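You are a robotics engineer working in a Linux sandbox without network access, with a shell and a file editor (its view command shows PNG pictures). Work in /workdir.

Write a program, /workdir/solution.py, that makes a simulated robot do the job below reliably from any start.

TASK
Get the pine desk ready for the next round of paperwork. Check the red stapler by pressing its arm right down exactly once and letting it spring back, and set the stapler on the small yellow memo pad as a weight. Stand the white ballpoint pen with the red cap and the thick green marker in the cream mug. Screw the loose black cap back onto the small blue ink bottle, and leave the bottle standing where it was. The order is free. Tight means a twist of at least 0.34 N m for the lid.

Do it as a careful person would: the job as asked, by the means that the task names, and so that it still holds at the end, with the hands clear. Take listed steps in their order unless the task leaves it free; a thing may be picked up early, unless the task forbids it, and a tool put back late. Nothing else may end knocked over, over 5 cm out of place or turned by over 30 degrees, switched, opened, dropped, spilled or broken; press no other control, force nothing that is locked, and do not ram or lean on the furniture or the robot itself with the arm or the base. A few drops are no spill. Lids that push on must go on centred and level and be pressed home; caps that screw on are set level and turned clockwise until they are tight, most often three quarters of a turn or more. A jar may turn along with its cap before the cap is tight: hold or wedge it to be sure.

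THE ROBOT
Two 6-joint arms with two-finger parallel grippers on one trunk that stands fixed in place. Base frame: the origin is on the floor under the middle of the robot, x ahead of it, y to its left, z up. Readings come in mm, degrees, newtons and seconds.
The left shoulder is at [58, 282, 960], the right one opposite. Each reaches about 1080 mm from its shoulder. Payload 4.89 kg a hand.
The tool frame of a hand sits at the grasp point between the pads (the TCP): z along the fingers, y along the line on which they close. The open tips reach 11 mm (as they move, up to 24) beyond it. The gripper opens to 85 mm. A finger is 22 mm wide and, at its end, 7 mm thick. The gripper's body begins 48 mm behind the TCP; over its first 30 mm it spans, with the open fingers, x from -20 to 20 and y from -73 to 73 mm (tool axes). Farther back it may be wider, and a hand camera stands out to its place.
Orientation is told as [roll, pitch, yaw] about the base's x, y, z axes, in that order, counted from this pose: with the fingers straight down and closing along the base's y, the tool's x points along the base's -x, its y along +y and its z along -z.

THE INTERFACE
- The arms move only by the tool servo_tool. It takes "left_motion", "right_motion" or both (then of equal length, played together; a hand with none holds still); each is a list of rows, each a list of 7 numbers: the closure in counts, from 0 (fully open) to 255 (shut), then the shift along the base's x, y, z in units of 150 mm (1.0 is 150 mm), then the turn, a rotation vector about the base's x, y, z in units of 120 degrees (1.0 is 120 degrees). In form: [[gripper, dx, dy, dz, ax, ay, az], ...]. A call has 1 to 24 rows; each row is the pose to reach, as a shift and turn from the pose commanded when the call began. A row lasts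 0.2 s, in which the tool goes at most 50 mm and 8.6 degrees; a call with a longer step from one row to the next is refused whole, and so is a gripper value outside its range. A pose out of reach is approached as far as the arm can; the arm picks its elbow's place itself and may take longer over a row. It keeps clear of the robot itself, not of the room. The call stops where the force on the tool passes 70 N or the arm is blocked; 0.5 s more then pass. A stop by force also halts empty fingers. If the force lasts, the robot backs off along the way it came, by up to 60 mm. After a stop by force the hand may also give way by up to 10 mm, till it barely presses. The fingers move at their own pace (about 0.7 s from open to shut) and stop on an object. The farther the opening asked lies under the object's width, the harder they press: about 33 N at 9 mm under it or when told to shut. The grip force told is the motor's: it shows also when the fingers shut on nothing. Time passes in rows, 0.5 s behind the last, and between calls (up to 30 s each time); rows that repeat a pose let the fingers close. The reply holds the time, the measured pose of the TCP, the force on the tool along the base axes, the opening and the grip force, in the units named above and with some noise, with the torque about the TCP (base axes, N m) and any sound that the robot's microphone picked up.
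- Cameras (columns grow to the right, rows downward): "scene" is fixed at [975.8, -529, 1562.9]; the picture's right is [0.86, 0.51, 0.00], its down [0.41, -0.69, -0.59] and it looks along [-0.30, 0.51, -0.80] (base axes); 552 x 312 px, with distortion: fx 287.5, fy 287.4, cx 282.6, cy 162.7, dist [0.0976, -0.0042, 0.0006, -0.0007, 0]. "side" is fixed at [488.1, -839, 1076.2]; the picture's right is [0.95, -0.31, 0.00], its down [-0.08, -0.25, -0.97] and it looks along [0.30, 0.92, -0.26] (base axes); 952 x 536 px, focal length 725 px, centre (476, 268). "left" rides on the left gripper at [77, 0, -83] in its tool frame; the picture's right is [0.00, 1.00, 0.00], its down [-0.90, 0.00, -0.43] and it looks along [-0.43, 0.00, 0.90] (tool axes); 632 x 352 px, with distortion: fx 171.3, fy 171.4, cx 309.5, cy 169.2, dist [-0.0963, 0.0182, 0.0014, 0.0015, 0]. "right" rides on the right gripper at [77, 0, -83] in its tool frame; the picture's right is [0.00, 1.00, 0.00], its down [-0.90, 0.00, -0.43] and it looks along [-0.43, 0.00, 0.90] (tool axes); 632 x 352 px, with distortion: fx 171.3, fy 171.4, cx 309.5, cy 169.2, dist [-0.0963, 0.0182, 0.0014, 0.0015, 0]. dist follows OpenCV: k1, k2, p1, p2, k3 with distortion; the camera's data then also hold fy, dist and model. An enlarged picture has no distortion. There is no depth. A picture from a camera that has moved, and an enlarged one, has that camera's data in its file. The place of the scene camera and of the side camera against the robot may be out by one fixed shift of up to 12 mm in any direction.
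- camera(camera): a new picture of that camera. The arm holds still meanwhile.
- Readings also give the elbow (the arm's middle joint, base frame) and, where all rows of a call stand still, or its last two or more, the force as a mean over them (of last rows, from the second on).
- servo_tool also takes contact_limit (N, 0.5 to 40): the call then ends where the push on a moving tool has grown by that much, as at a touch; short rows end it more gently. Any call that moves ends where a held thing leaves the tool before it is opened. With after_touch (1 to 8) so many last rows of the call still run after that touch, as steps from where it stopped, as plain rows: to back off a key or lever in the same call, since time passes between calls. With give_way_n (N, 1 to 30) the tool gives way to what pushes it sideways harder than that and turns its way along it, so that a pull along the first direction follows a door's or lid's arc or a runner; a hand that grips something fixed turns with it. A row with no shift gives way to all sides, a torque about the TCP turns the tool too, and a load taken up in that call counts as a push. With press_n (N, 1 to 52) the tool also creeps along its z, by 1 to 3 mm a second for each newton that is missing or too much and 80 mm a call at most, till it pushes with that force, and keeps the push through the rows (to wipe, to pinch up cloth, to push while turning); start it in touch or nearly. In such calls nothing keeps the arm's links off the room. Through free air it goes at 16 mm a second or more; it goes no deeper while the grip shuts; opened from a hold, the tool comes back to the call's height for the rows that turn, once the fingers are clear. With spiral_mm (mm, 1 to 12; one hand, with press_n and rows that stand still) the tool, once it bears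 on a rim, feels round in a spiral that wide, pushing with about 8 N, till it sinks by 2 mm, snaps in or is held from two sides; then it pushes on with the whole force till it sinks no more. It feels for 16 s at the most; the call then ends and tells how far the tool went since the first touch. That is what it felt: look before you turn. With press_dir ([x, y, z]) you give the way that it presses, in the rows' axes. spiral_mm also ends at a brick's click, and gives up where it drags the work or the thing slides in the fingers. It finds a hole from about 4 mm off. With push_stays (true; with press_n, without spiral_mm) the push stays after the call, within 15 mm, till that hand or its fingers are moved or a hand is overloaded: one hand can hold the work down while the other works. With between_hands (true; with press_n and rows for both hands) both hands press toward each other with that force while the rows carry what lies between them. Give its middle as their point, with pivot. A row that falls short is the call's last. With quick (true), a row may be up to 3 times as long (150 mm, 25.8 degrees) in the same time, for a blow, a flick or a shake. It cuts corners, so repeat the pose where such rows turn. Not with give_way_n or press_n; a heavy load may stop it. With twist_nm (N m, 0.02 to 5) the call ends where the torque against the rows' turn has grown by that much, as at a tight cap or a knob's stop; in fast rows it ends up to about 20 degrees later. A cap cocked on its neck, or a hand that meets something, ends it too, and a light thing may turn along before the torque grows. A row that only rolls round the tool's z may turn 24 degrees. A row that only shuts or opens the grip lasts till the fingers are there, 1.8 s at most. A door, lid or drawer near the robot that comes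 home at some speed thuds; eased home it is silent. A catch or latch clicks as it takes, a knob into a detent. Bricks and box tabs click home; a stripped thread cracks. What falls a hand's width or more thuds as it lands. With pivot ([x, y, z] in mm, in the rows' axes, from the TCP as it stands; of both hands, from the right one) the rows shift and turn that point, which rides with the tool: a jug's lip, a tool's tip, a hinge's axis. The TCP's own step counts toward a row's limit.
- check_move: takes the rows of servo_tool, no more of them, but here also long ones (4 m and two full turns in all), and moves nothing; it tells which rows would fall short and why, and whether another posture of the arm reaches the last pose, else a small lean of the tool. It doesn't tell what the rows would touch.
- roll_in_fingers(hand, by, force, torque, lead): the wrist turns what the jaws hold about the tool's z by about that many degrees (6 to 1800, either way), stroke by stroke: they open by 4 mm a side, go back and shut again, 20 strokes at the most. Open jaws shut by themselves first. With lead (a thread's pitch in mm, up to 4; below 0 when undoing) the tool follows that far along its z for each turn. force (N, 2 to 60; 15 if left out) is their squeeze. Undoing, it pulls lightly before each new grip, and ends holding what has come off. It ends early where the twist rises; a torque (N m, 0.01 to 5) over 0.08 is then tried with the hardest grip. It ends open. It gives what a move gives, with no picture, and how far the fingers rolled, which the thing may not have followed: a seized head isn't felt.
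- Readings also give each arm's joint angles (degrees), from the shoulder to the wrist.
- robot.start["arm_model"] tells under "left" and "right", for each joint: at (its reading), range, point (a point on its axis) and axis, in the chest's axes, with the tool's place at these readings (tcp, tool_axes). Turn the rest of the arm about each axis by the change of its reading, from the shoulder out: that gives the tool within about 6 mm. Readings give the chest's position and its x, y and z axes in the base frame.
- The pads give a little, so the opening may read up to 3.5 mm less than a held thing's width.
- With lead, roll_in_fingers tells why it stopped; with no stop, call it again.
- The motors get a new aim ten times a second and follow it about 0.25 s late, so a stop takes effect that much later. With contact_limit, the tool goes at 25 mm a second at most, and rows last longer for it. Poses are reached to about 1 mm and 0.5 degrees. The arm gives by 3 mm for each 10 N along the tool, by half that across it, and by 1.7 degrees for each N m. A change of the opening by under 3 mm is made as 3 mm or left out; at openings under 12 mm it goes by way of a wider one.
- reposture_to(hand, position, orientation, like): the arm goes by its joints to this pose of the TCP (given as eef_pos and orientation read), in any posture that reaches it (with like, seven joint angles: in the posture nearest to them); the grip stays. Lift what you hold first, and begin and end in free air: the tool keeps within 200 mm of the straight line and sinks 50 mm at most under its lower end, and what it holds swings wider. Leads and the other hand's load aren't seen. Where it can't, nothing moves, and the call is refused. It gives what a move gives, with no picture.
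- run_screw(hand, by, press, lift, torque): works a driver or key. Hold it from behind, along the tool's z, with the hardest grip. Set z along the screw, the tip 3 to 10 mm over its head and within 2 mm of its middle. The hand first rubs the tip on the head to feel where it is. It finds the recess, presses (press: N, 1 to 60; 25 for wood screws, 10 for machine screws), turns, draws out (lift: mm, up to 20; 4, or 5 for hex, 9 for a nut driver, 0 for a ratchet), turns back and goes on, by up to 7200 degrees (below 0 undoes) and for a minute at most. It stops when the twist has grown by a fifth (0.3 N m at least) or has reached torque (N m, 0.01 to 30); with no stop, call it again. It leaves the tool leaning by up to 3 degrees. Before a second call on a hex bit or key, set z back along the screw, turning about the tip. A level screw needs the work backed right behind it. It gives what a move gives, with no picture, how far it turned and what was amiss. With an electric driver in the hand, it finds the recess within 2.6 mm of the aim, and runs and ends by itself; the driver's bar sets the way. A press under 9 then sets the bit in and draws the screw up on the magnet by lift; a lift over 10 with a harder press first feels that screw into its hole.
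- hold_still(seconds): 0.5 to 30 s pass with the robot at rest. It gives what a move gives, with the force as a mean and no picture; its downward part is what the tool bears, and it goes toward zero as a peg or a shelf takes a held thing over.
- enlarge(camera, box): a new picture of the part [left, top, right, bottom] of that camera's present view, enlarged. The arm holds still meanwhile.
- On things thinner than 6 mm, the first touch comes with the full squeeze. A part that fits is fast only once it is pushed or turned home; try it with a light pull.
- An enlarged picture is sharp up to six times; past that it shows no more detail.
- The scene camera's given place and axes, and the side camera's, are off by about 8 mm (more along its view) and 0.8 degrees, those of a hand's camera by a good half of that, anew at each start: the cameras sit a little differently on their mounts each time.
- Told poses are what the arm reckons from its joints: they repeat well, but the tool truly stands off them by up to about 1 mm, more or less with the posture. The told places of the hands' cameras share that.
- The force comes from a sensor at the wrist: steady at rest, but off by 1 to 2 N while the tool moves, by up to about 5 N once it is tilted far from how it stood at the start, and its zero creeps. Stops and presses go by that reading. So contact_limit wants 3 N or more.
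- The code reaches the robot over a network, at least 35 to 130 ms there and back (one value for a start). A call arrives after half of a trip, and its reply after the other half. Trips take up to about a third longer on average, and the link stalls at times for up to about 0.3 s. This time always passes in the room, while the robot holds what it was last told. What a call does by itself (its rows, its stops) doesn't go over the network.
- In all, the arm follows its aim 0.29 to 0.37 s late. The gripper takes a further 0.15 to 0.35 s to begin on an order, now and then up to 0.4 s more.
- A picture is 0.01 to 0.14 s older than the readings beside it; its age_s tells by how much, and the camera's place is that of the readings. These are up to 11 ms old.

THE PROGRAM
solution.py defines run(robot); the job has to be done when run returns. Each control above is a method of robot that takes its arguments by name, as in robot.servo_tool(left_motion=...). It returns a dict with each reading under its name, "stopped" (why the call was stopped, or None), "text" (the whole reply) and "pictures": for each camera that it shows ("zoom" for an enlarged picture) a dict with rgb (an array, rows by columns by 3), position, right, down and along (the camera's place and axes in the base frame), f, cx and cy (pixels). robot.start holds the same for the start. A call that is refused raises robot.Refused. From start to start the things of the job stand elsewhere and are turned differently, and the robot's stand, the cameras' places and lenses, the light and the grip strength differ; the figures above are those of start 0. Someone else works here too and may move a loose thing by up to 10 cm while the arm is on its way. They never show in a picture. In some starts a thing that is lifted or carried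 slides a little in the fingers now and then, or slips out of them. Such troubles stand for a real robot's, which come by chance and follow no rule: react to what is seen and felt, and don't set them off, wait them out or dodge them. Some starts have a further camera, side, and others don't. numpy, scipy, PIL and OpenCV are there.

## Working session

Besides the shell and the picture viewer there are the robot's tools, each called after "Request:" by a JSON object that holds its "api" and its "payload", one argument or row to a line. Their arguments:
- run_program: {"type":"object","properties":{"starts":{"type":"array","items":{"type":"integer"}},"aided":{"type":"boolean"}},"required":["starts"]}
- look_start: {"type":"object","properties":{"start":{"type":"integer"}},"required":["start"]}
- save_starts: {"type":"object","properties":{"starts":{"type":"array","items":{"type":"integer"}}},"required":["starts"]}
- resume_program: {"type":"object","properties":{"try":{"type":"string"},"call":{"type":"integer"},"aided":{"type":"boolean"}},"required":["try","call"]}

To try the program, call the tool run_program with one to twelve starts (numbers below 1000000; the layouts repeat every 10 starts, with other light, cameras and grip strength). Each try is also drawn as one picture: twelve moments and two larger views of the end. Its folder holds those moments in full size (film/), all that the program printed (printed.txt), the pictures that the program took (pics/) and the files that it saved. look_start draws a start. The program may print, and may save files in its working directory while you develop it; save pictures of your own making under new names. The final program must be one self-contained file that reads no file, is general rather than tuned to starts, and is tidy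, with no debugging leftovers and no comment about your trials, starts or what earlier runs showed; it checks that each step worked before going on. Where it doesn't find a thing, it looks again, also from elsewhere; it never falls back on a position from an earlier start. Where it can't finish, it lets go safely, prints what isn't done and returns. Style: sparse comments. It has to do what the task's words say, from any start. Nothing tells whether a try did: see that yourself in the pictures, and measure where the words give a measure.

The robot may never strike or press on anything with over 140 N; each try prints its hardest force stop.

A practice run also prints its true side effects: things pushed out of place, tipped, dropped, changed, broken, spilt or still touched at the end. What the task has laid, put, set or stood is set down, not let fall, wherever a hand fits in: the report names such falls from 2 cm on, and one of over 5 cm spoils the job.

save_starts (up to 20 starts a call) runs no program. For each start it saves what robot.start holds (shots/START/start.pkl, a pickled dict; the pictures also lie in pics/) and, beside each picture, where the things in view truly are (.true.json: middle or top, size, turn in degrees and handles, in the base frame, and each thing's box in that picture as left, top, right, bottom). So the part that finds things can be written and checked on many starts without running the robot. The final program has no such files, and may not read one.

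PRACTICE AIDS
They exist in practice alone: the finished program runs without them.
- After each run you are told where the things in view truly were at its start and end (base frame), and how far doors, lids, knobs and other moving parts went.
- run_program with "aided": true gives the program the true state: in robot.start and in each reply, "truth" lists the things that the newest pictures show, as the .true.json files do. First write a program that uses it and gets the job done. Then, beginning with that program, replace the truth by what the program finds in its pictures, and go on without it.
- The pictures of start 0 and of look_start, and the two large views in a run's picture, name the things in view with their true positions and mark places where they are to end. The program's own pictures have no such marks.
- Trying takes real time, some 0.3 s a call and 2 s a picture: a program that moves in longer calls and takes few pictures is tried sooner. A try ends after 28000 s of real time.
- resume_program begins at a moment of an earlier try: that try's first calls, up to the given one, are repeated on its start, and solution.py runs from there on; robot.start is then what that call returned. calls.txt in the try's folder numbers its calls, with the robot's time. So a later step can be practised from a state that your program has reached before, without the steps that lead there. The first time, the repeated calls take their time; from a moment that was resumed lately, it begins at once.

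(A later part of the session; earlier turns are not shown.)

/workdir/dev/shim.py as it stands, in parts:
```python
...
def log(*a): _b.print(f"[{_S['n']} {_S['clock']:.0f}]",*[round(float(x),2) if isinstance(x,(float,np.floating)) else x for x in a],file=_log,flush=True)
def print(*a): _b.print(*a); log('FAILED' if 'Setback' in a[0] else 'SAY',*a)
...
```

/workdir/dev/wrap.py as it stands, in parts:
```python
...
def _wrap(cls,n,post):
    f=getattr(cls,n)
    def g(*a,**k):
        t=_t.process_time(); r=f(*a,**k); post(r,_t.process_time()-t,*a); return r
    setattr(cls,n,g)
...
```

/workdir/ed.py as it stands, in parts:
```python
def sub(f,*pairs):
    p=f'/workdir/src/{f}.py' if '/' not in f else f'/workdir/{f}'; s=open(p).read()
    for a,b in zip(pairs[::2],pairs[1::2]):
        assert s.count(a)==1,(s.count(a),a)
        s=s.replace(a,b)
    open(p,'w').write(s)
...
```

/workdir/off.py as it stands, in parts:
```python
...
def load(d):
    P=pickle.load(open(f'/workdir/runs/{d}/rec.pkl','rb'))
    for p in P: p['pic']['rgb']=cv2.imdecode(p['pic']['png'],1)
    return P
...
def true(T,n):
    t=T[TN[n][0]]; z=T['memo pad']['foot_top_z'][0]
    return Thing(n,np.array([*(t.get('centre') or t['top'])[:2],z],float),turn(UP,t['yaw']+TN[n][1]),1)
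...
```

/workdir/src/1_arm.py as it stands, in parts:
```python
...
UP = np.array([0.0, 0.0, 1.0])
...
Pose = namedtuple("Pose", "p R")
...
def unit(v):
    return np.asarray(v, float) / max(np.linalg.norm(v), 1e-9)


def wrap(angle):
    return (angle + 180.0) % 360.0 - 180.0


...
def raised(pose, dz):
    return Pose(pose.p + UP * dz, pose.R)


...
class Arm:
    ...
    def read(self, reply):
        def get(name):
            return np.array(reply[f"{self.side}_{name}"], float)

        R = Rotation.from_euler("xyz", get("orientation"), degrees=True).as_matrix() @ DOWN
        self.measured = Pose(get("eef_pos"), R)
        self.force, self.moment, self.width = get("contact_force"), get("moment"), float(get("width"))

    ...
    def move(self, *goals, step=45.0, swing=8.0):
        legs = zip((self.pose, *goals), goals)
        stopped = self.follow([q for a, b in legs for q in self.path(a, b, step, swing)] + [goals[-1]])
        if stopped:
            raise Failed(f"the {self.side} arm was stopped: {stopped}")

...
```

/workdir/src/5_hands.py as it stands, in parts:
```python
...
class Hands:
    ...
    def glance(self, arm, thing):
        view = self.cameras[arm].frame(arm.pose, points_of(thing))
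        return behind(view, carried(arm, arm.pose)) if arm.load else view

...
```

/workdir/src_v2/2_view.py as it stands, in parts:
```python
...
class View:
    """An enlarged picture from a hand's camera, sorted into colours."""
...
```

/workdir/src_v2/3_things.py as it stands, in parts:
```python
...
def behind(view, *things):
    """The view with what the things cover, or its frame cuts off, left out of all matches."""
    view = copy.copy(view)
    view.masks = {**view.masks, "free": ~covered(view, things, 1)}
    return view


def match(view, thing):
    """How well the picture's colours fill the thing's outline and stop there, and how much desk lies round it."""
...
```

```bash
cd /workdir && cat src/2_view.py src/3_things.py src/4_desk.py
```

```text
PINE = np.array([160.0, 102.0, 58.0])
AREA = ((480.0, -880.0), (1160.0, 880.0))


def blur(image, sigma):
    return cv2.GaussianBlur(image.astype(np.float32), (0, 0), sigma)


def disc(radius):
    return cv2.getStructuringElement(cv2.MORPH_ELLIPSE, (2 * int(radius) + 1,) * 2)


def grid(cell, z):
    """Points of a level plane over the space ahead of the robot."""
    x, y = np.meshgrid(*(np.arange(low, high, cell) for low, high in zip(*AREA)), indexing="ij")
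    return np.dstack([x, y, np.full_like(x, z)])


def sample(plane, cell, points, order=1):
    index = np.moveaxis((points[..., :2] - AREA[0]) / cell, -1, 0)
    return ndimage.map_coordinates(plane, index, order=order, mode="nearest")


class View:
    """An enlarged picture from a hand's camera, sorted into colours."""

    def __init__(self, picture, mount, gain):
        self.raw = np.asarray(picture["rgb"])
        self.f = picture["f"]
        self.centre = np.array([picture["cx"], picture["cy"]]) - 0.5
        self.told = Pose(np.array(picture["position"]), np.column_stack([picture[k] for k in ("right", "down", "along")]))
        self.correct(mount)
        self.balance(gain)

    def correct(self, mount):
        self.eye = self.told.p + self.told.R @ mount[:3]
        self.R = self.told.R @ turn(mount[3:6], np.linalg.norm(mount[3:6]))

    def balance(self, gain):
        self.rgb = blur(self.raw * gain, 0.7)
        hue, sat, val = cv2.split(cv2.cvtColor(self.rgb, cv2.COLOR_RGB2HSV))
        hue = (hue + 60) % 360 - 60
        warmth = self.rgb[..., 0] - self.rgb[..., 2]
        pine = (hue > 9) & (hue < 38) & (sat > 0.43) & (warmth > 30)
        glare = (hue > -5) & (hue < 27) & (sat > 0.14) & (sat <= 0.43) & (val > 125)
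        yellow = (hue > 39) & (hue < 65) & (sat > 0.48) & (val > 70)
        self.masks = {
            "pine": pine,
            "other": ~(pine | glare),
            "desk": pine | glare | yellow,
            "red": (hue > -25) & (hue < 8) & (sat > 0.43) & (warmth > 18),
            "yellow": yellow,
            "green": (hue > 72) & (hue < 175) & (sat > 0.22) & (sat * val > 12),
            "blue": (hue > 208) & (hue < 265) & (sat > 0.3) & (warmth < -12),
            "dark": (self.rgb[..., :2].max(2) < 105) & (warmth < 38) & (val < 150),
            "cream": (sat < 0.42) & (((hue > 30) & (hue < 100)) | (sat < 0.12)),
            "pen": ~pine & ((hue < 25) | (hue > 190) | (sat < 0.11)) & (~glare | (sat < 0.18)),
            "white": (sat < 0.27) & (val > 110) & (~glare | (sat < 0.18)),
        }

    def project(self, points):
        local = (points - self.eye) @ self.R
        return self.centre + self.f * local[..., :2] / np.maximum(local[..., 2:], 1.0)

    def shows(self, points):
        pixels = self.project(points)
        return ((pixels >= 0) & (pixels <= np.array(self.raw.shape[1::-1]) - 1)).all(-1)

    def locate(self, pixels, z):
        rays = (np.asarray(pixels, float) - self.centre) / self.f @ self.R[:, :2].T + self.R[:, 2]
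        return self.eye + rays * (z - self.eye[2]) / np.minimum(rays[..., 2:], -1e-3)

    def flatten(self, image, plane):
        return cv2.remap(image.astype(np.float32), self.project(plane).astype(np.float32), None, cv2.INTER_LINEAR)

    def grain(self, cell, z):
        """The wood's grain as seen from straight above, and where it is seen well."""
        plane = grid(cell, z)
        soft = max(0.3 * cell * self.f / (self.eye[2] - z), 0.3)
        pine = np.uint8(self.flatten(blur(self.masks["pine"], soft), plane) > 0.99)
        pine = cv2.erode(pine, disc(4 / cell))
        warmth = np.log(np.maximum(self.rgb @ np.float32([0.5, 0.5, -1]), 5))
        warmth = pine * self.flatten(blur(warmth, soft), plane)
        fine, broad = (blur(warmth, s) / (blur(pine, s) + 1e-6) for s in (1.0, 4.0))
        near = np.linalg.norm(plane - self.eye, axis=2) < 1.7 * (self.eye[2] - z)
        return np.tanh(8.0 * (fine - broad), dtype=float), near & (cv2.erode(pine, disc(2)) > 0)


def rough_height(views):
    """The height at which the views agree best on the desk's grain."""
    def agreement(z):
        planes = np.array([np.prod(view.grain(6.0, z), axis=0) for view in views])
        return (planes.sum(0) ** 2).sum() / ((planes ** 2).sum() + 1e-6)

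    lowest = min(view.eye[2] for view in views)
    return max(np.arange(lowest - 420, lowest - 130, 8.0), key=agreement)


def calibrate(views, z, felt):
    """Find how the camera sits on its mount by matching the grain across the views.

    Also returns the desk's height, which stays as given where it was felt.
    """
    guess = first = np.r_[np.zeros(6), z]
    prior = np.array([0.01] * 3 + [0.1] * 3 + [10.0 if felt else 0.0])
    for cell in (6.0, 3.0, 1.5, 1.0):
        planes, valid = map(np.array, zip(*(view.grain(cell, guess[6]) for view in views)))
        mean = (planes * valid).sum(0) / np.maximum(valid.sum(0), 1)
        worth = np.hypot(*np.gradient(mean)) * np.maximum(valid.sum(0) - 1, 0)
        chosen = worth > np.quantile(worth, 1 - min(12000 / worth.size, 0.2))
        points, valid, level = grid(cell, 0.0)[chosen], valid[:, chosen], guess[6]
        before = [copy.copy(view) for view in views]

        def misfit(trial):
            values = []
            for view, old, plane in zip(views, before, planes):
                view.correct(trial)
                values.append(sample(plane, cell, old.locate(view.project(points + UP * trial[6]), level)))
            values = np.array(values)
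            return np.r_[(values - (values * valid).sum(0) / valid.sum(0))[valid], cell * prior * (trial - first)]

        guess = least_squares(misfit, guess, loss="soft_l1", f_scale=0.08, ftol=1e-4, max_nfev=15,
                              x_scale=[1, 1, 1, 0.2, 0.2, 0.2, 1]).x
        for view in views:
            view.correct(guess)
    return guess[:6], guess[6]


class Camera:
    """The camera on one hand."""

    def __init__(self, robot, side):
        self.robot, self.side = robot, side
        picture = robot.start["pictures"][side]
        self.f, self.centre = picture["f"], np.array([picture["cx"], picture["cy"]])
        self.size = np.shape(picture["rgb"])[1::-1]
        self.mount, self.gain = np.zeros(6), np.ones(3)

    @staticmethod
    def slopes(pose, points):
        local = ((points - pose.p) @ pose.R - CAMERA) @ CAMERA_AXES
        return local[:, :2] / np.maximum(local[:, 2:], 1.0)

    def shoot(self, low=(-1.04, -0.99), high=(1.04, 0.16)):
        """An enlarged picture between these slopes; by default all that the fingers leave free."""
        corners = np.clip(self.centre + self.f * np.array([low, high]), 0, self.size)
        reply = self.robot.enlarge(camera=self.side, box=np.int64(corners).ravel().tolist())
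        return View(reply["pictures"]["zoom"], self.mount, self.gain)

    def frame(self, pose, points):
        slopes = self.slopes(pose, points)
        return self.shoot(slopes.min(0) - 0.16, slopes.max(0) + 0.16)


PEN_LENGTH = 138.0
MUG_HEIGHT, MUG_FLOOR, MUG_BORE = 95.0, 7.0, 35.0
PAD_HEIGHT = 8.0
WIDTHS = {"stapler": 29.0, "bottle": 44.0, "cap": 30.0, "pen": 10.0, "marker": 15.0}

# parts: convex pieces with their colours (None: any). A thing is noticed by a patch of its colour that is at least
# core in radius and lies about its anchor; it is tried in so many turns and has to score at least least.
Shape = namedtuple("Shape", "parts colour core anchor turns least")
Thing = namedtuple("Thing", "name p R score")


def lathe(*profile):
    """Points of a round body about z, from pairs of height and radius."""
    return np.array([r * heading(a) + z * UP for z, r in profile for a in range(0, 360, 12)])


def rod(height, *profile):
    return lathe(*profile)[::2, [2, 0, 1]] + height * UP


def prism(half_width, *outline):
    return np.array([(x, y, z) for x, z in outline for y in (-half_width, half_width)], float)


def box(x0, x1, half_width, z0, z1):
    return prism(half_width, (x0, z0), (x1, z0), (x0, z1), (x1, z1))


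SHAPES = {
    "stapler": Shape([(None, box(-67.5, 67.5, 20, 0, 4)), ("red", box(-66, 66, 16.5, 4, 8)),
                      ("red", box(46, 62, 14, 8, 32)),
                      ("red", prism(12, (-60, 38), (-58, 51), (-38, 56), (58, 33), (58, 22)))],
                     "red", 0, (0, 0, 30), 12, 0.72),
    "pad": Shape([("yellow", box(-37.5, 37.5, 50, 7, 8)), (None, box(-37.5, 37.5, 50, 0, 8))],
                 "yellow", 0, (0, 0, 8), 12, 0.68),
    "pen": Shape([("red", rod(4.6, (-69, 2.5), (-63, 4.6), (-20, 4.6))),
                  ("white", rod(4.6, (-19, 4.2), (53, 4.2), (68, 1)))],
                 "red", 0, (-44, 0, 5), 36, 0.5),
    "marker": Shape([("green", rod(7, (-69, 3.5), (-62, 7.2), (-18, 7.2))),
                     ("green", rod(7, (-18, 6.4), (53, 6.4), (69, 1)))],
                    "green", 0, (-4, 0, 7), 24, 0.62),
    "mug": Shape([("other", lathe((0, 38), (95, 39))), ("cream", lathe((95, 39))),
                  ("other", prism(5.5, (39, 86), (62, 86), (77, 68), (77, 45), (60, 25), (39, 22)))],
                 "cream", 18, (0, 0, 75), 16, 0.78),
    "bottle": Shape([("dark", lathe((28, 22), (31, 22), (41, 14.5))), ("dark", lathe((41, 12), (53, 12))),
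                     ("other", lathe((0, 20.5), (2, 22), (31, 22))), (None, lathe((45, 15), (57, 15)))],
                    "blue", 0, (0, 0, 33), 1, 0.7),
    "cap": Shape([("dark", lathe((9, 15), (11, 14.5))), (None, lathe((0, 15), (10, 15)))],
                 "dark", 7, (0, 0, 8), 1, 0.78),
}


def points_of(thing):
    return np.vstack([points for _, points in SHAPES[thing.name].parts]) @ thing.R.T + thing.p


def fill(size, pixels):
    hull = cv2.convexHull(np.int32(np.round(pixels * 16)))
    return cv2.fillConvexPoly(np.zeros(size, np.uint8), hull, 1, shift=4)


def covered(view, things, margin):
    """The pixels that the things cover, and so many more all round."""
    mask = np.zeros(view.raw.shape[:2], np.uint8)
    for points in map(points_of, things):
        if view.shows(points).any():
            mask |= fill(mask.shape, view.project(points))
    return cv2.dilate(mask, disc(margin)) > 0


def behind(view, *things):
    """The view with what the things cover, or its frame cuts off, left out of all matches."""
    view = copy.copy(view)
    view.masks = {**view.masks, "free": ~covered(view, things, 1)}
    return view


def match(view, thing):
    """How well the picture's colours fill the thing's outline and stop there, and how much desk lies round it."""
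    parts = [(colour, view.project(points @ thing.R.T + thing.p)) for colour, points in SHAPES[thing.name].parts]
    rim = int(np.clip(8.0 * view.f / np.linalg.norm(thing.p - view.eye), 4, 24))
    pixels = np.vstack([corners for _, corners in parts])
    low, high = np.int64(pixels.min(0)) - rim - 1, np.int64(pixels.max(0)) + rim + 2
    if max(high - low) > 900:
        return 0.0, 0.0
    size, shift = tuple((high - low).tolist()), np.float32([[1, 0, -low[0]], [0, 1, -low[1]]])

    def seen(colour):
        return cv2.warpAffine(view.masks[colour].view(np.uint8), shift, size, flags=cv2.INTER_NEAREST)

    drawn = {}
    for colour, corners in parts:
        drawn[colour] = drawn.get(colour, 0) | fill(size[::-1], corners - low)
    whole = np.bitwise_or.reduce(list(drawn.values()))
    ring = cv2.dilate(whole, np.ones((2 * rim + 1,) * 2, np.uint8)) - whole
    drawn.pop(None, None)
    free = seen("free") if "free" in view.masks else 1
    score, count = 1.0, cv2.countNonZero
    for colour, inside in drawn.items():
        mask = seen(colour) & free
        score *= count(mask & inside) / (max(count(inside & free), count(inside) / 8) + count(mask & ring) + 1e-6)
    return score ** (1 / len(drawn)), count(ring & seen("desk")) / count(ring)


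def climb(value, start, moves, steps):
    """Pattern search along the moves for the highest value; returns it and where it lies."""
    at, best = np.array(start, float), value(start)
    for step in steps:
        for _ in range(6):
            was = best
            for change in np.r_[moves, -moves] * step:
                trial = value(at + change)
                if trial > best:
                    at, best = at + change, trial
            if best == was:
                break
    return best, at


def detect(view, name, z, hint=None):
    """The places where the view shows the thing standing at height z, best first. At the hint, less proof will do."""
    shape = SHAPES[name]
    anchor = np.array(shape.anchor, float)

    def placed(q, score=0.0):
        return Thing(name, np.array([q[0], q[1], z]), turn(UP, q[2]), score)

    def value(q):
        return match(view, placed(q))[0]

    def refined(q, steps):
        moves = turn(UP, q[2]).T * [1, 1, 1.2]
        return climb(value, q, moves if shape.turns > 1 else moves[:2], steps)

    mask = cv2.morphologyEx(view.masks[shape.colour].view(np.uint8), cv2.MORPH_CLOSE, disc(1))
    mask = cv2.morphologyEx(mask, cv2.MORPH_OPEN, disc(shape.core * view.f / (view.eye[2] - z)))
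    _, _, stats, centres = cv2.connectedComponentsWithStats(mask)
    yaws, first = np.arange(0, 360, 360 / shape.turns), bearing(hint.R[:, 0]) if hint else 0.0
    seeds = [[*hint.p[:2], first]] if hint else []
    for area, spot in zip(stats[1:, cv2.CC_STAT_AREA], view.locate(centres[1:], z + anchor[2])):
        if 60 < area * (np.linalg.norm(spot - view.eye) / view.f) ** 2 < 60000 and apart(spot, view.eye) < 500:
            seeds.append(max(([*(spot - turn(UP, yaw) @ anchor)[:2], yaw] for yaw in first + yaws), key=value))
    found = []
    for seed in sorted(seeds, key=value)[-3:]:
        score, q = refined(seed, (6, 3))
        if score < shape.least - 0.2:
            continue
        others = sorted((q + UP * yaw for yaw in yaws[1:]), key=value)[-1:]
        score, q = max((refined(start, (4, 2, 1, 0.5, 0.25)) for start in [q, *others]), key=lambda fit: fit[0])
        if hint and apart(q, hint.p) < 8:
            proven = score > shape.least - 0.12
        else:
            proven = score > shape.least and match(view, placed(q))[1] > 0.35
        if proven and view.shows(points_of(placed(q))).mean() > 0.8:
            found.append(placed(q, score))
    return sorted(found, key=lambda thing: -thing.score)


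def detect_across(views, name, z, hint):
    """The place of the thing on which most views agree, or None."""
    found = [thing for view in views for thing in detect(view, name, z, hint)]

    def support(thing):
        showing = sum(view.shows(points_of(thing)).all() for view in views)
        excess = [other.score - SHAPES[name].least for other in found if apart(other.p, thing.p) < 8]
        return sum(excess) / (max(showing, len(excess)) + 1) + 0.01 * thing.score

    return max(found, key=support, default=None)


def stays(view, thing):
    """Whether a view from very near, in which the fingers may hide a part, shows the thing where it was."""
    if thing.name == "mug":
        wall = fill(view.raw.shape[:2], view.project(thing.p + lathe((0, 37), (80, 37))))
        return view.masks["pine"][wall > 0].sum() < 0.14 * wall.sum()
    score, p = climb(lambda p: match(view, thing._replace(p=p))[0], thing.p, thing.R.T[:2], (8, 4, 2))
    return score > 0.5 and apart(p, thing.p) < 11


def standing(view, name, mug):
    """The pen or marker as it leans in the mug, found from above as a stripe from the floor over the rim; or None."""
    top, foot, reach = np.array(list(itertools.product(range(0, 360, 4), range(100, 261, 10), (31, 24, 16, 8)))).T
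    low = mug.p + MUG_FLOOR * UP + reach[:, None] * np.array([heading(yaw) for yaw in top + foot])
    axes = mug.p + MUG_HEIGHT * UP + (MUG_BORE - WIDTHS[name] / 2) * np.array([heading(yaw) for yaw in top]) - low
    axes /= np.linalg.norm(axes, axis=1, keepdims=True)
    sides = np.cross(view.eye - low, axes)
    sides /= np.linalg.norm(sides, axis=1, keepdims=True)
    line = low + np.linspace(20, PEN_LENGTH - 12, 16)[:, None, None] * axes

    def colour(offset):
        return view.flatten(np.log(view.rgb + 8), line + offset * sides)

    inner, outer = WIDTHS[name] / 5, WIDTHS[name] / 2 + 2.5
    contrast = np.minimum(*(np.linalg.norm(colour(way * inner) - colour(way * outer), axis=2) for way in (1, -1)))
    fitting = view.masks["green"] if name == "marker" else view.masks["pen"]
    scores = (np.minimum(contrast / 0.15, 1) * view.flatten(fitting, line)).mean(0)
    lengths = np.linalg.norm(view.project(line[-1]) - view.project(line[0]), axis=1)
    best = np.argmax((scores - 0.5) * lengths)
    if scores[best] < 0.75:
        return None
    side = unit(np.cross(UP, axes[best]))
    R = np.column_stack([axes[best], side, np.cross(axes[best], side)])
    return Thing(name, low[best] + R @ [PEN_LENGTH / 2, 0, -WIDTHS[name] / 2], R, scores[best])


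CELL = 7.0
MARGIN = 16.0


@functools.cache
def solid(name):
    """A search tree of points that fill the thing, in its own frame."""
    filled = []
    for _, points in SHAPES[name].parts:
        axes = [np.linspace(low, high, int((high - low) / CELL) + 2) for low, high in zip(points.min(0), points.max(0))]
        cells = np.array(list(itertools.product(*axes)))
        faces = ConvexHull(points, qhull_options="QJ").equations
        filled.append(cells[(cells @ faces[:, :3].T + faces[:, 3]).max(1) < 1.0])
    return cKDTree(np.vstack(filled))


def height_of(name):
    return solid(name).maxes[2]


def squeeze(gaps):
    """The cost of coming close, from the gaps of each sphere at each pose."""
    return float((np.maximum(MARGIN - gaps.min(-1), 0) ** 3).sum()) / 30


class Desk:
    """What is known of the desk: its height and outline, the things of the job and the clutter round them."""

    def __init__(self):
        self.z = None
        self.things = {}
        self.lost = set(SHAPES)
        self.inset = self.ends = self.clutter = None

    def note(self, thing):
        self.things[thing.name] = thing
        self.lost.discard(thing.name)

    def lose(self, name):
        self.things.pop(name, None)
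        self.lost.add(name)

    def ceiling(self):
        """The height up to which something unseen may stand anywhere."""
        return self.z + max(map(height_of, self.lost), default=0.0)

    def chart(self, views):
        """Find the top's outline, and carve away the space through which some view sees bare desk."""
        plane = grid(CELL, self.z)
        shown = sum(view.shows(plane) for view in views)
        pine = sum(view.flatten(view.masks["pine"], plane) for view in views)
        bare = cv2.morphologyEx(np.uint8(pine > 0.75 * np.maximum(shown, 1)), cv2.MORPH_OPEN, disc(4))
        patches = ndimage.label(bare)[0]
        large = np.bincount(patches.ravel())[patches] * bare > 200
        top = fill(bare.shape, np.argwhere(large)[:, ::-1])
        self.inset = CELL * (ndimage.distance_transform_edt(top) - ndimage.distance_transform_edt(1 - top))
        self.ends = np.quantile(plane[top > 0, 1], [0, 1])

        ahead = np.cumsum(top, axis=0) == 0
        tallest = np.where(ahead, np.where(self.inset < -45, 50, 0), 110)
        strange = [~view.masks["desk"] & ~covered(view, self.things.values(), 5) for view in views]
        filled = []
        for height in np.arange(2.0, tallest.max(), CELL):
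            layer = plane + height * UP
            free = sum(view.flatten(view.masks["desk"], layer) > 0.9 for view in views)
            taken = sum(view.flatten(mask, layer) > 0.5 for view, mask in zip(views, strange))
            tallest[(free > 0) & (height < CELL)] = 0
            filled.append(layer[(free == 0) & (taken > 1) & (height < tallest)])
        self.clutter = cKDTree(np.vstack(filled))

    def crowding(self, spheres, *ignored):
        """The cost of how close the spheres (poses by spheres by x, y, z, radius) come to things and clutter.

        A wall may stand at either end of the desk, so reaching past an end costs too.
        """
        centres, radii = spheres[..., :3], spheres[..., 3]
        far = MARGIN + radii.max()
        cost = squeeze(self.clutter.query(centres, distance_upper_bound=far)[0] - radii)
        overhang = np.maximum(self.ends[0] - centres[..., 1], centres[..., 1] - self.ends[1]) + radii + MARGIN
        cost += 2 * max(overhang.max(), 0)
        for name, thing in self.things.items():
            if name not in ignored:
                cost += 3 * squeeze(solid(name).query((centres - thing.p) @ thing.R, distance_upper_bound=far)[0] - radii)
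        return cost

    def brink(self, points):
        """The cost of holding something at these points, from where it might fall off the desk."""
        return np.maximum(45 - sample(self.inset, CELL, points), 0).sum() / 2

    def spots(self):
        """Places well inside the top's outline."""
        return grid(CELL, self.z)[::3, ::3][self.inset[::3, ::3] > 45]
```

```bash
cd /workdir; cat dev/cap.py dev/wrap.py dev/shim.py; cat chk.py ev t6.py ed.py; diff src_v2/6_job.py src/6_job.py | head -120
```

```text
def _run(robot):
    job=Job(robot); job.achieve(lambda: job.surveys, job.get_bearings); job.achieve(lambda: job.tight, job.screw_cap)

_run=run
def _wrap(cls,n,post):
    f=getattr(cls,n)
    def g(*a,**k):
        t=_t.process_time(); r=f(*a,**k); post(r,_t.process_time()-t,*a); return r
    setattr(cls,n,g)
def _err(t):
    if not _S['truth'] or _TN[t.name][0] not in _S['truth']: return (t.name,t.p,round(t.score,2))
    u=_true(t.name); return f"{t.name} {t.p-u.p} {wrap(bearing(t.R[:,0])-bearing(u.R[:,0]))*(SHAPES[t.name].turns>1):.0f} s{t.score:.2f}"
def _ps(q): 
    z=q.R[:,2]; return f"{np.int64(np.round(q.p))} y{bearing(q.R[:,1])-90:.0f} t{np.degrees(np.arcsin(-q.R[2,0])):.0f}"
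_wrap(Hands,'inspect',lambda r,t,s,arm,*a:log('inspect',arm.side[0],_ps(arm.pose),_err(r),f'cpu{t:.1f}'))
_wrap(Hands,'take_stock',lambda r,t,s,*a:log('stock',[_err(x) for x in s.desk.things.values()],f'cpu{t:.1f}'))
_wrap(Hands,'touch_desk',lambda r,t,s,arm:log('touch',arm.pose.p,r,'vision',s.desk.z,_tr('memo pad').get('foot_top_z')))
_wrap(Hands,'get_bearings',lambda r,t,s:log('mounts',[c.mount for c in s.cameras.values()],f'cpu{t:.1f}'))
_wrap(Hands,'shut_on',lambda r,t,s,arm,n:log('shut',n,arm.side[0],_ps(arm.pose),arm.width,arm.force,_S.get('ff')))
_wrap(Hands,'route',lambda r,t,s,arm,g:(len(r)>1 and arm.load or t>1.5) and log('route',arm.side[0],_ps(arm.pose),[_ps(q) for q in r],f'cpu{t:.1f}'))
_wrap(Hands,'set_down',lambda r,t,s,arm,p,*a:log('set down',_ps(p)))
def _shot(r,t,s,*a):
    _REC.append(dict(pic=dict(png=cv2.imencode('.png',r.raw)[1],f=r.f,cx=r.centre[0]+.5,cy=r.centre[1]+.5,position=r.told.p,right=r.told.R[:,0],down=r.told.R[:,1],along=r.told.R[:,2]),side=s.side,tag='close' if a else 'survey',truth=dict(_S['truth']),n=_S['n'],mount=s.mount,gain=s.gain))
_wrap(Camera,'shoot',_shot)
def run(robot):
    try: _run(_Spy(robot))
    finally:
        _dump()
        if _S['truth']: log('END',*[f"\n  {n} {_tr(n)}" for n in('lid','ink bottle','stapler','memo pad','marker','ballpoint pen','mug')])
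_wrap(Hands,'__init__',lambda r,t,s,*a:_S.update(arms=s.arms,job=s))

def _ld(a): return _tr(_TN[a.load.origin.name][0]) if a.load else ''
_wrap(Arm,'feel',lambda r,t,s,g,*a:(s.load or r) and log('feel',s.load and s.load.origin.name,r,s.measured.p-g.p,s.force,_ld(s)))
_wrap(Job,'catch_thread',lambda r,t,s,*a:log('ran down',_tr('lid'),_tr('ink bottle')))
_wrap(Job,'wring',lambda r,t,s,a,h,c:log('wrung',a.moment[2]+np.cross(a.measured.p-c,a.force)[2]/1000,a.force,_tr('lid'),_tr('ink bottle')))
_wrap(Job,'press_stapler',lambda r,t,s:log('pressed',s.pressed,s.checked))
_wrap(Arm,'follow',lambda r,t,s,*a:np.linalg.norm(s.force)>18 and log('force',s.side[0],s.measured.p,s.force,_tr('stapler arm').get('now')))
_stays=stays
def stays(view,thing):
    score,p=climb(lambda p:match(view,thing._replace(p=p))[0],thing.p,thing.R.T[:2],(8,4,2)); log('stays',thing.name,score,apart(p,thing.p)); return _stays(view,thing)
_standing=standing
def standing(view,name,mug):
    r=_standing(view,name,mug); log('standing',name,r and r.score); return r
_wrap(Hands,'let_go',lambda r,t,s,a:40<a.width<48 and not s.tight and log('stroke',a.measured.p,_tr('lid').get('yaw'),_tr('ink bottle').get('yaw')))
_TW=[]
_wrap(Arm,'twist',lambda r,t,s,*a:_TW.append((r,f"@{wrap(_tr('lid').get('yaw',0)-_tr('ink bottle').get('yaw',0)):.0f},{_tr('ink bottle').get('yaw',0):.0f}")))
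_wring=Job.wring
def _wr(s,*a):
    _TW.clear()
    try: _wring(s,*a)
    finally: log('TW',f"most {max(x for x,_ in _TW)-_TW[0][0]:.2f}",_S.get('ff'),' '.join(f"{100*(x-_TW[0][0]):.0f}{y}" for x,y in _TW[-13:]))
Job.wring=_wr
_wrap(Hands,'glance',lambda r,t,s,a,b:b.name=='bottle' and a.load and log('pull',f"{match(r,b)[0]:.2f}/{match(r,b._replace(p=b.p+13*UP))[0]:.2f}"))

# ---- development shim
import pickle as _pk, builtins as _b, time as _t
_log=open('log.txt','w'); _REC=[]; _S={'truth':{}, 'n':0, 'clock':0}
np.set_printoptions(precision=1,suppress=True,linewidth=200)
def log(*a): _b.print(f"[{_S['n']} {_S['clock']:.0f}]",*[round(float(x),2) if isinstance(x,(float,np.floating)) else x for x in a],file=_log,flush=True)
def print(*a): _b.print(*a); log('FAILED' if 'Setback' in a[0] else 'SAY',*a)
class _Spy:
    def __init__(s,r):
        s._r=r; s.start=r.start; s.Refused=r.Refused; s._see(r.start)
    def _see(s,r):
        _S['clock']=r.get('clock',_S['clock'])
        for t in r.get('truth') or []:
            k=t['name']+('_top' if 'top' in t else ''); old=_S['truth'].get(k); _S['truth'][k]=t
            if k not in [v[0] for v in _TN.values()]: continue
            held=[a for a in _S.get('arms',()) if a.load and _TN[a.load.origin.name][0]==k]
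            if held and held[0].side+'_eef_pos' in r:
                a=copy.copy(held[0]); a.read(r); rel=(t['centre']-a.measured.p)@a.measured.R
                if _S.get('load') is not a.load.origin: _S['load']=a.load.origin; _S['rel']=rel
                if np.linalg.norm(rel-_S['rel'])>1.8 and a.opening==0: log('EVENT slide',k,rel-_S['rel'],'tilt',t['tilt'],'z',t['foot_top_z'],'w',a.width,'down',-a.measured.R[2]); _S['rel']=rel
            elif old and 'centre' in t and 'yaw' in t and apart(t['centre'],old['centre'])>8 and not held and not(k=='lid' and t['centre'][2]>780) and not(k in('marker','ballpoint pen') and min(t['centre'][2],old['centre'][2])>790):
                log('EVENT moved',k,old['centre'],np.subtract(t['centre'],old['centre']),'yaw',t['yaw']-old['yaw'],'tilt',t['tilt'],'last seen',_S.get(('seen',k)))
            _S['seen',k]=_S['n']
        _S['clock']=r.get('clock',_S['clock'])
        if 'left_finger_force' in r: _S['ff']=(r['left_finger_force'],r['right_finger_force'])
    def __getattr__(s,n):
        f=getattr(s._r,n)
        def g(**k):
            r=f(**k); _S['n']+=1; s._see(r)
            ex=[l for l in r['text'].split('\n') if not l.startswith(('left_','right_','chest','clock')) and 'joints allow' not in l and 'as much as was asked' not in l]
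            if ex and n not in('camera','enlarge'): log('  !',n,[e[:200] for e in ex])
            return r
        return g
def _keep(pic,side,pose,tag):
    d=dict(pic); d['png']=cv2.imencode('.png',d.pop('rgb'))[1]
    _REC.append(dict(pic=d,side=side,pose=tuple(pose),tag=tag,truth=dict(_S['truth']),n=_S['n']))
def _dump(): _pk.dump(_REC,open('rec.pkl','wb'))
_TN=dict(stapler=('stapler',90),pad=('memo pad',90),pen=('ballpoint pen',0),marker=('marker',-90),mug=('mug_top',0),bottle=('ink bottle',0),cap=('lid',0))
def _true(n):
    t=_S['truth'][_TN[n][0]]; z=_S['truth']['memo pad']['foot_top_z'][0]
    return Thing(n,np.array([*(t.get('centre') or t['top'])[:2],z],float),turn(UP,t['yaw']+_TN[n][1]),1)
def _tr(n):
    t=_S['truth'].get(n,{}); return {k:t[k] for k in('centre','yaw','tilt','foot_top_z','now') if k in t}
"""Summarise runs from rec/log: ./chk.py 025"""
import sys,glob,re,ast,math
for d in sorted(glob.glob(f'/workdir/runs/{sys.argv[1]}*')):
    t=open(d+'/log.txt').read()
    g=lambda r:re.findall(r,t)
    print(d[-8:],'dabs',len(g('feel cap')),'pull',*g(r'pull (\S+)'),'most',*g(r'most (\S+ \(\d+)'),'grips',len(g('shut cap')),'press',max([float(x) for x in g(r'force \w \[.*?\] \[.* (\S+?) *\]')] or [0]),g(r'Setback: (.{0,44})')[:4],g(r'SAY (Not.*)'))
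#!/bin/bash
for d in $(ls -dtr /workdir/runs/$1*); do echo "== $(basename $d)"; grep -E "${2:-EVENT|FAILED|!}" $d/log.txt | sed -E "s/'//g; s/\.0\b//g; s/ +/ /g; s/foot_top_z/z/g; s/centre/c/g" | cut -c1-${3:-260}; done | head -${4:-70}
from off import *
ims=[]
for a in sys.argv[1:]:
    d,_,ns=a.partition(':'); ns=[int(x) for x in ns.split(',') if x]
    for p in load(d):
        if p['n'] in ns or not ns and p['tag']=='close':
            v=View(p['pic'],p['mount'],p['gain']); im=v.raw.copy()
            cv2.putText(im,d[9:]+':'+str(p['n']),(5,30),0,1,(0,255,255),2); ims.append(im)
n=3 if len(ims)<10 else 5
sheet(ims,n,(480,267) if n==3 else (300,167))
def sub(f,*pairs):
    p=f'/workdir/src/{f}.py' if '/' not in f else f'/workdir/{f}'; s=open(p).read()
    for a,b in zip(pairs[::2],pairs[1::2]):
        assert s.count(a)==1,(s.count(a),a)
        s=s.replace(a,b)
    open(p,'w').write(s)
def cut(f,a,b,new=''):
    p=f'/workdir/src/{f}.py'; s=open(p).read(); i=s.index(a); j=s.index(b,i+1); open(p,'w').write(s[:i]+new+s[j:])
4c4
< TIGHT, TIGHT_ENOUGH = 0.5, 0.41
---
> SNUG, TIGHT_ENOUGH, TIGHT = 0.18, 0.38, 0.52
28c28
<         self.upset = self.tight = self.pressed = self.checked = False
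---
>         self.upset = self.capped = self.tight = self.pressed = self.checked = False
61c61
<         if "cap" in self.loose:
---
>         if "cap" in self.desk.things or not self.capped:
66c66
<         """Set the cap on the neck and run it down the thread with one hand."""
---
>         """Set the cap on the neck and start it on the thread with one hand."""
79a80,81
>         self.loose.add("cap")
>         cap = self.find("cap")
84,86c86,92
<         arm = self.pick(self.find("cap"), any_turn(bottle.p + CAP_SEAT * UP, 0))
<         self.seat_cap(*plan(bottle, arm.load.grip, [arm]))
<         self.run_down(arm)
---
>         arm = self.pick(cap, any_turn(bottle.p + CAP_SEAT * UP, 0))
>         _, pose = plan(bottle, arm.load.grip, [arm])
>         self.travel(arm, raised(pose, 20))
>         self.confirm(arm, bottle)
>         self.capped = True
>         self.seat_cap(arm, pose)
>         self.catch_thread(arm)
89a96,102
>         def dab(shift):
>             trial = Pose(pose.p + shift, pose.R)
>             arm.move(raised(trial, 9))
>             if not arm.feel(raised(trial, -10), step=2.0):
>                 raise Failed("the cap missed the bottle")
>             return arm.measured.p - pose.p
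> 
93,94c106
<         self.travel(arm, raised(pose, 20))
<         self.confirm(arm, self.find("bottle"))
---
>         reached = dab(5 * pose.R[:, 1])  # well off centre, to feel the rim's height
97,102c109,110
<             trial = Pose(pose.p + shifts[best], pose.R)
<             arm.move(raised(trial, 9))
<             if not arm.feel(raised(trial, -4), step=2.0):
<                 break
<             reached = arm.measured.p - pose.p
<             if reached[2] < 2.5:
---
>             rim, reached = reached[2], dab(shifts[best])
>             if reached[2] < rim - 2.5:
106c114
<         raise Failed("the cap did not go onto the neck")
---
>         dab(0)
108,113c116,125
<     def run_down(self, arm):
<         """Let the cap settle level, then turn it stroke by stroke while it sinks."""
<         start, sunk = arm.pose, 0.0
<         centre = carried(arm, start).p
<         self.desk.note(self.find("bottle")._replace(p=np.r_[centre[:2], self.desk.z]))
<         self.loose.discard("cap")
---
>     def catch_thread(self, arm):
>         """Press and turn the cap. It is let go only if a light pull then brings the bottle along."""
>         centre = carried(arm, arm.pose).p
>         bottle = self.find("bottle")._replace(p=np.r_[centre[:2], self.desk.z])
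>         arm.move(*arc(raised(arm.pose, -7), centre, -STROKE))
>         arm.move(raised(arm.pose, 19), step=4.0)
>         view = self.glance(arm, bottle)
>         if match(view, bottle) >= match(view, bottle._replace(p=bottle.p + 13 * UP)):
>             raise Failed("the cap did not catch the thread")
>         arm.feel(raised(arm.pose, -22), step=3.0)
115,126c127
<         for press in (7, 7, 10, 10, 10):
<             arm.move(start)
<             self.shut_on(arm, "cap")
<             poses = arc(raised(start, -press), centre, -STROKE)
<             arm.move(poses[0])
<             before = arm.measured.p[2]
<             arm.move(*poses)
<             sunk += before - arm.measured.p[2]
<             arm.move(raised(arm.pose, press - 2))
<             self.let_go(arm)
<             if sunk > 1.8:
<                 break
---
>         self.loose.discard("cap")
133c134
<             return compose(frame, pinch("bottle", 11.5 * UP, 80, 45, 4)), compose(frame, pinch("cap", 49 * UP, -70, 35, 41))
---
>             return compose(frame, pinch("bottle", 16 * UP, 80, 45, 4)), compose(frame, pinch("cap", 49 * UP, -70, 35, 41))
147c148
<         self.wring(self.left, bottle.p)
---
>         self.wring(self.left, self.right, bottle.p)
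151,167c152,170
<     def wring(self, arm, centre):
<         def twist():
<             return arm.moment[2] + np.cross(arm.measured.p - centre, arm.force)[2] / 1000
< 
<         start, most = arm.pose, 0.0
<         for _ in range(12):
<             arm.move(start, start)
<             zero, turned = twist(), 0.0
<             self.shut_on(arm, "cap")
<             while most < TIGHT and turned < TIGHTENING_STROKE:
<                 turned = min(turned + np.clip((TIGHT - most) / 0.045, 3, 10), TIGHTENING_STROKE)
<                 arm.move(*[swung(start, centre, -turned)] * 2)
<                 most = max(most, twist() - zero)
<             if most >= TIGHT_ENOUGH:
<                 return
<             arm.jaws(44.0)
<         raise Failed("the cap does not get tight")
---
>     def wring(self, arm, holder, centre):
>         """Turn the cap home. The twist is read at the hand that holds the bottle, as a sensor at rest reads truer."""
```

```bash
cd /workdir && ./ev 030 'pull|stays bottle|FAILED|ran down' 260 30
```

```text
== 030_start15
[36 72] pull 0.83/0.66
[36 72] stays bottle 0.83 0
[47 88] pull 0.64/0.67
[50 93] ran down {c: [724, 398, 806], yaw: -132, tilt: 0, z: [800, 811]} {c: [724, 398, 779], yaw: -110, tilt: 0, z: [753, 806]}
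[55 101] stays bottle 0.85 0
== 030_start21
[36 76] pull 0.84/0.66
[36 76] stays bottle 0.84 0
[43 88] pull 0.71/0.64
[43 88] FAILED Setback: the cap did not catch the thread
== 030_start16
[36 74] pull 0.82/0.68
[36 74] stays bottle 0.82 0
[45 89] pull 0.62/0.62
[45 89] FAILED Setback: the cap did not catch the thread
[77 143] FAILED Setback: found no way to take the cap
```

```bash
cd /workdir && python3 t6.py 030_start15:36,47 030_start21:36,43 030_start16:36,45 && cat off.py
```

```text
import glob,pickle,sys,time
for f in sorted(glob.glob('/workdir/src/*.py')): exec(compile(open(f).read(),f,'exec'))
np.set_printoptions(precision=2,suppress=True,linewidth=200)
def load(d):
    P=pickle.load(open(f'/workdir/runs/{d}/rec.pkl','rb'))
    for p in P: p['pic']['rgb']=cv2.imdecode(p['pic']['png'],1)
    return P
def sheet(ims,n,size,name='/workdir/v/b.png'):
    ims=[cv2.resize(i,size,interpolation=cv2.INTER_AREA) for i in ims]; ims+=[ims[0]*0]*(-len(ims)%n)
    cv2.imwrite(name,np.vstack([np.hstack(ims[i:i+n]) for i in range(0,len(ims),n)])[...,::-1])
TN=dict(stapler=('stapler',90),pad=('memo pad',90),pen=('ballpoint pen',0),marker=('marker',-90),mug=('mug_top',0),bottle=('ink bottle',0),cap=('lid',0))
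def true(T,n):
    t=T[TN[n][0]]; z=T['memo pad']['foot_top_z'][0]
    return Thing(n,np.array([*(t.get('centre') or t['top'])[:2],z],float),turn(UP,t['yaw']+TN[n][1]),1)
def draw(v,things,col=(0,255,255),im=None):
    im=v.raw.copy() if im is None else im
    for t in things:
        if t is None: continue
        for c,p in SHAPES[t.name].parts: cv2.polylines(im,[cv2.convexHull(np.int32(v.project(p@t.R.T+t.p)*16))],True,col,1,cv2.LINE_AA,4)
    return im
```

View /workdir/v/b.png

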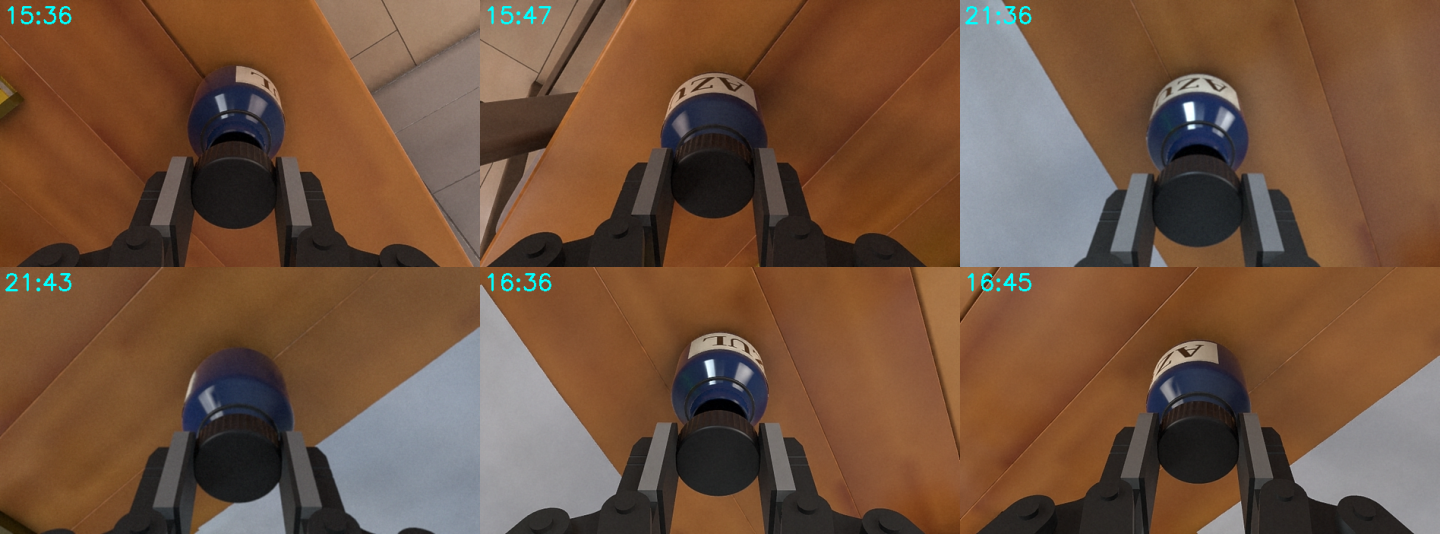

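```bash
cd /workdir && cat > t13.py <<'E'
from off import *
for d,ns in (('030_start15',(36,47)),('030_start21',(36,43)),('030_start16',(36,45))):
    for p in load(d):
        if p['n'] in ns:
            v=View(p['pic'],p['mount'],p['gain']); T=p['truth']
            b=true(T,'bottle'); c=true(T,'cap'); c.p[2]=T['lid']['foot_top_z'][0]; up=T['ink bottle']['foot_top_z'][0]-b.p[2]
            v=behind(v,c); y=unit(v.R[:,0]*[1,1,0])
            m=lambda s,z:round(match(v,b._replace(p=b.p+s*y+z*UP))[0],2)
            print(d,p['n'],'up',up,'true',m(0,up),'alt',[(m(s,13-up),m(-s,13-up)) for s in (8,12,16)])
E
python3 t13.py
```

```text
030_start15 36 up 0.0 true 0.82 alt [(0.47, 0.52), (0.4, 0.44), (0.36, 0.38)]
030_start15 47 up 13.0 true 0.68 alt [(0.54, 0.51), (0.46, 0.44), (0.4, 0.38)]
030_start21 36 up 0.0 true 0.82 alt [(0.46, 0.51), (0.38, 0.42), (0.33, 0.36)]
030_start21 43 up 13.0 true 0.63 alt [(0.55, 0.54), (0.48, 0.46), (0.4, 0.39)]
030_start16 36 up 0.0 true 0.81 alt [(0.48, 0.55), (0.4, 0.46), (0.36, 0.41)]
030_start16 45 up 13.0 true 0.62 alt [(0.53, 0.52), (0.47, 0.46), (0.42, 0.41)]
```

```bash
cd /workdir && python3 - <<'E'
from ed import sub
sub('6_job','''        """Press and turn the cap. It is let go only if a light pull then brings the bottle along."""''',
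'''        """Press and turn the cap. It is let go only if the bottle then comes along a little way up and aside."""''',
'''        arm.move(raised(arm.pose, 19), step=4.0)
        view = self.glance(arm, bottle)
        if match(view, bottle) >= match(view, bottle._replace(p=bottle.p + 13 * UP)):
''','''        above, aside = raised(arm.pose, 19), 14 * arm.pose.R[:, 1]
        arm.move(above, Pose(above.p + aside, above.R), step=5.0)
        view = self.glance(arm, bottle)
        arm.move(above, step=5.0)
        if match(view, bottle) >= match(view, bottle._replace(p=bottle.p + aside + 13 * UP)):
''')
s=open('dev/wrap.py').read()
i=s.index("_wrap(Hands,'glance'")
s=s[:i]+'''_wrap(Hands,'glance',lambda r,t,s,a,b:b.name=='bottle' and a.load and s.capped and log('pull',f"{match(r,b)[0]:.2f}/{match(r,b._replace(p=b.p+13*UP+14*a.pose.R[:,1]))[0]:.2f}"))
'''
open('dev/wrap.py','w').write(s)
E
./mk
```

```text
(no output)
```

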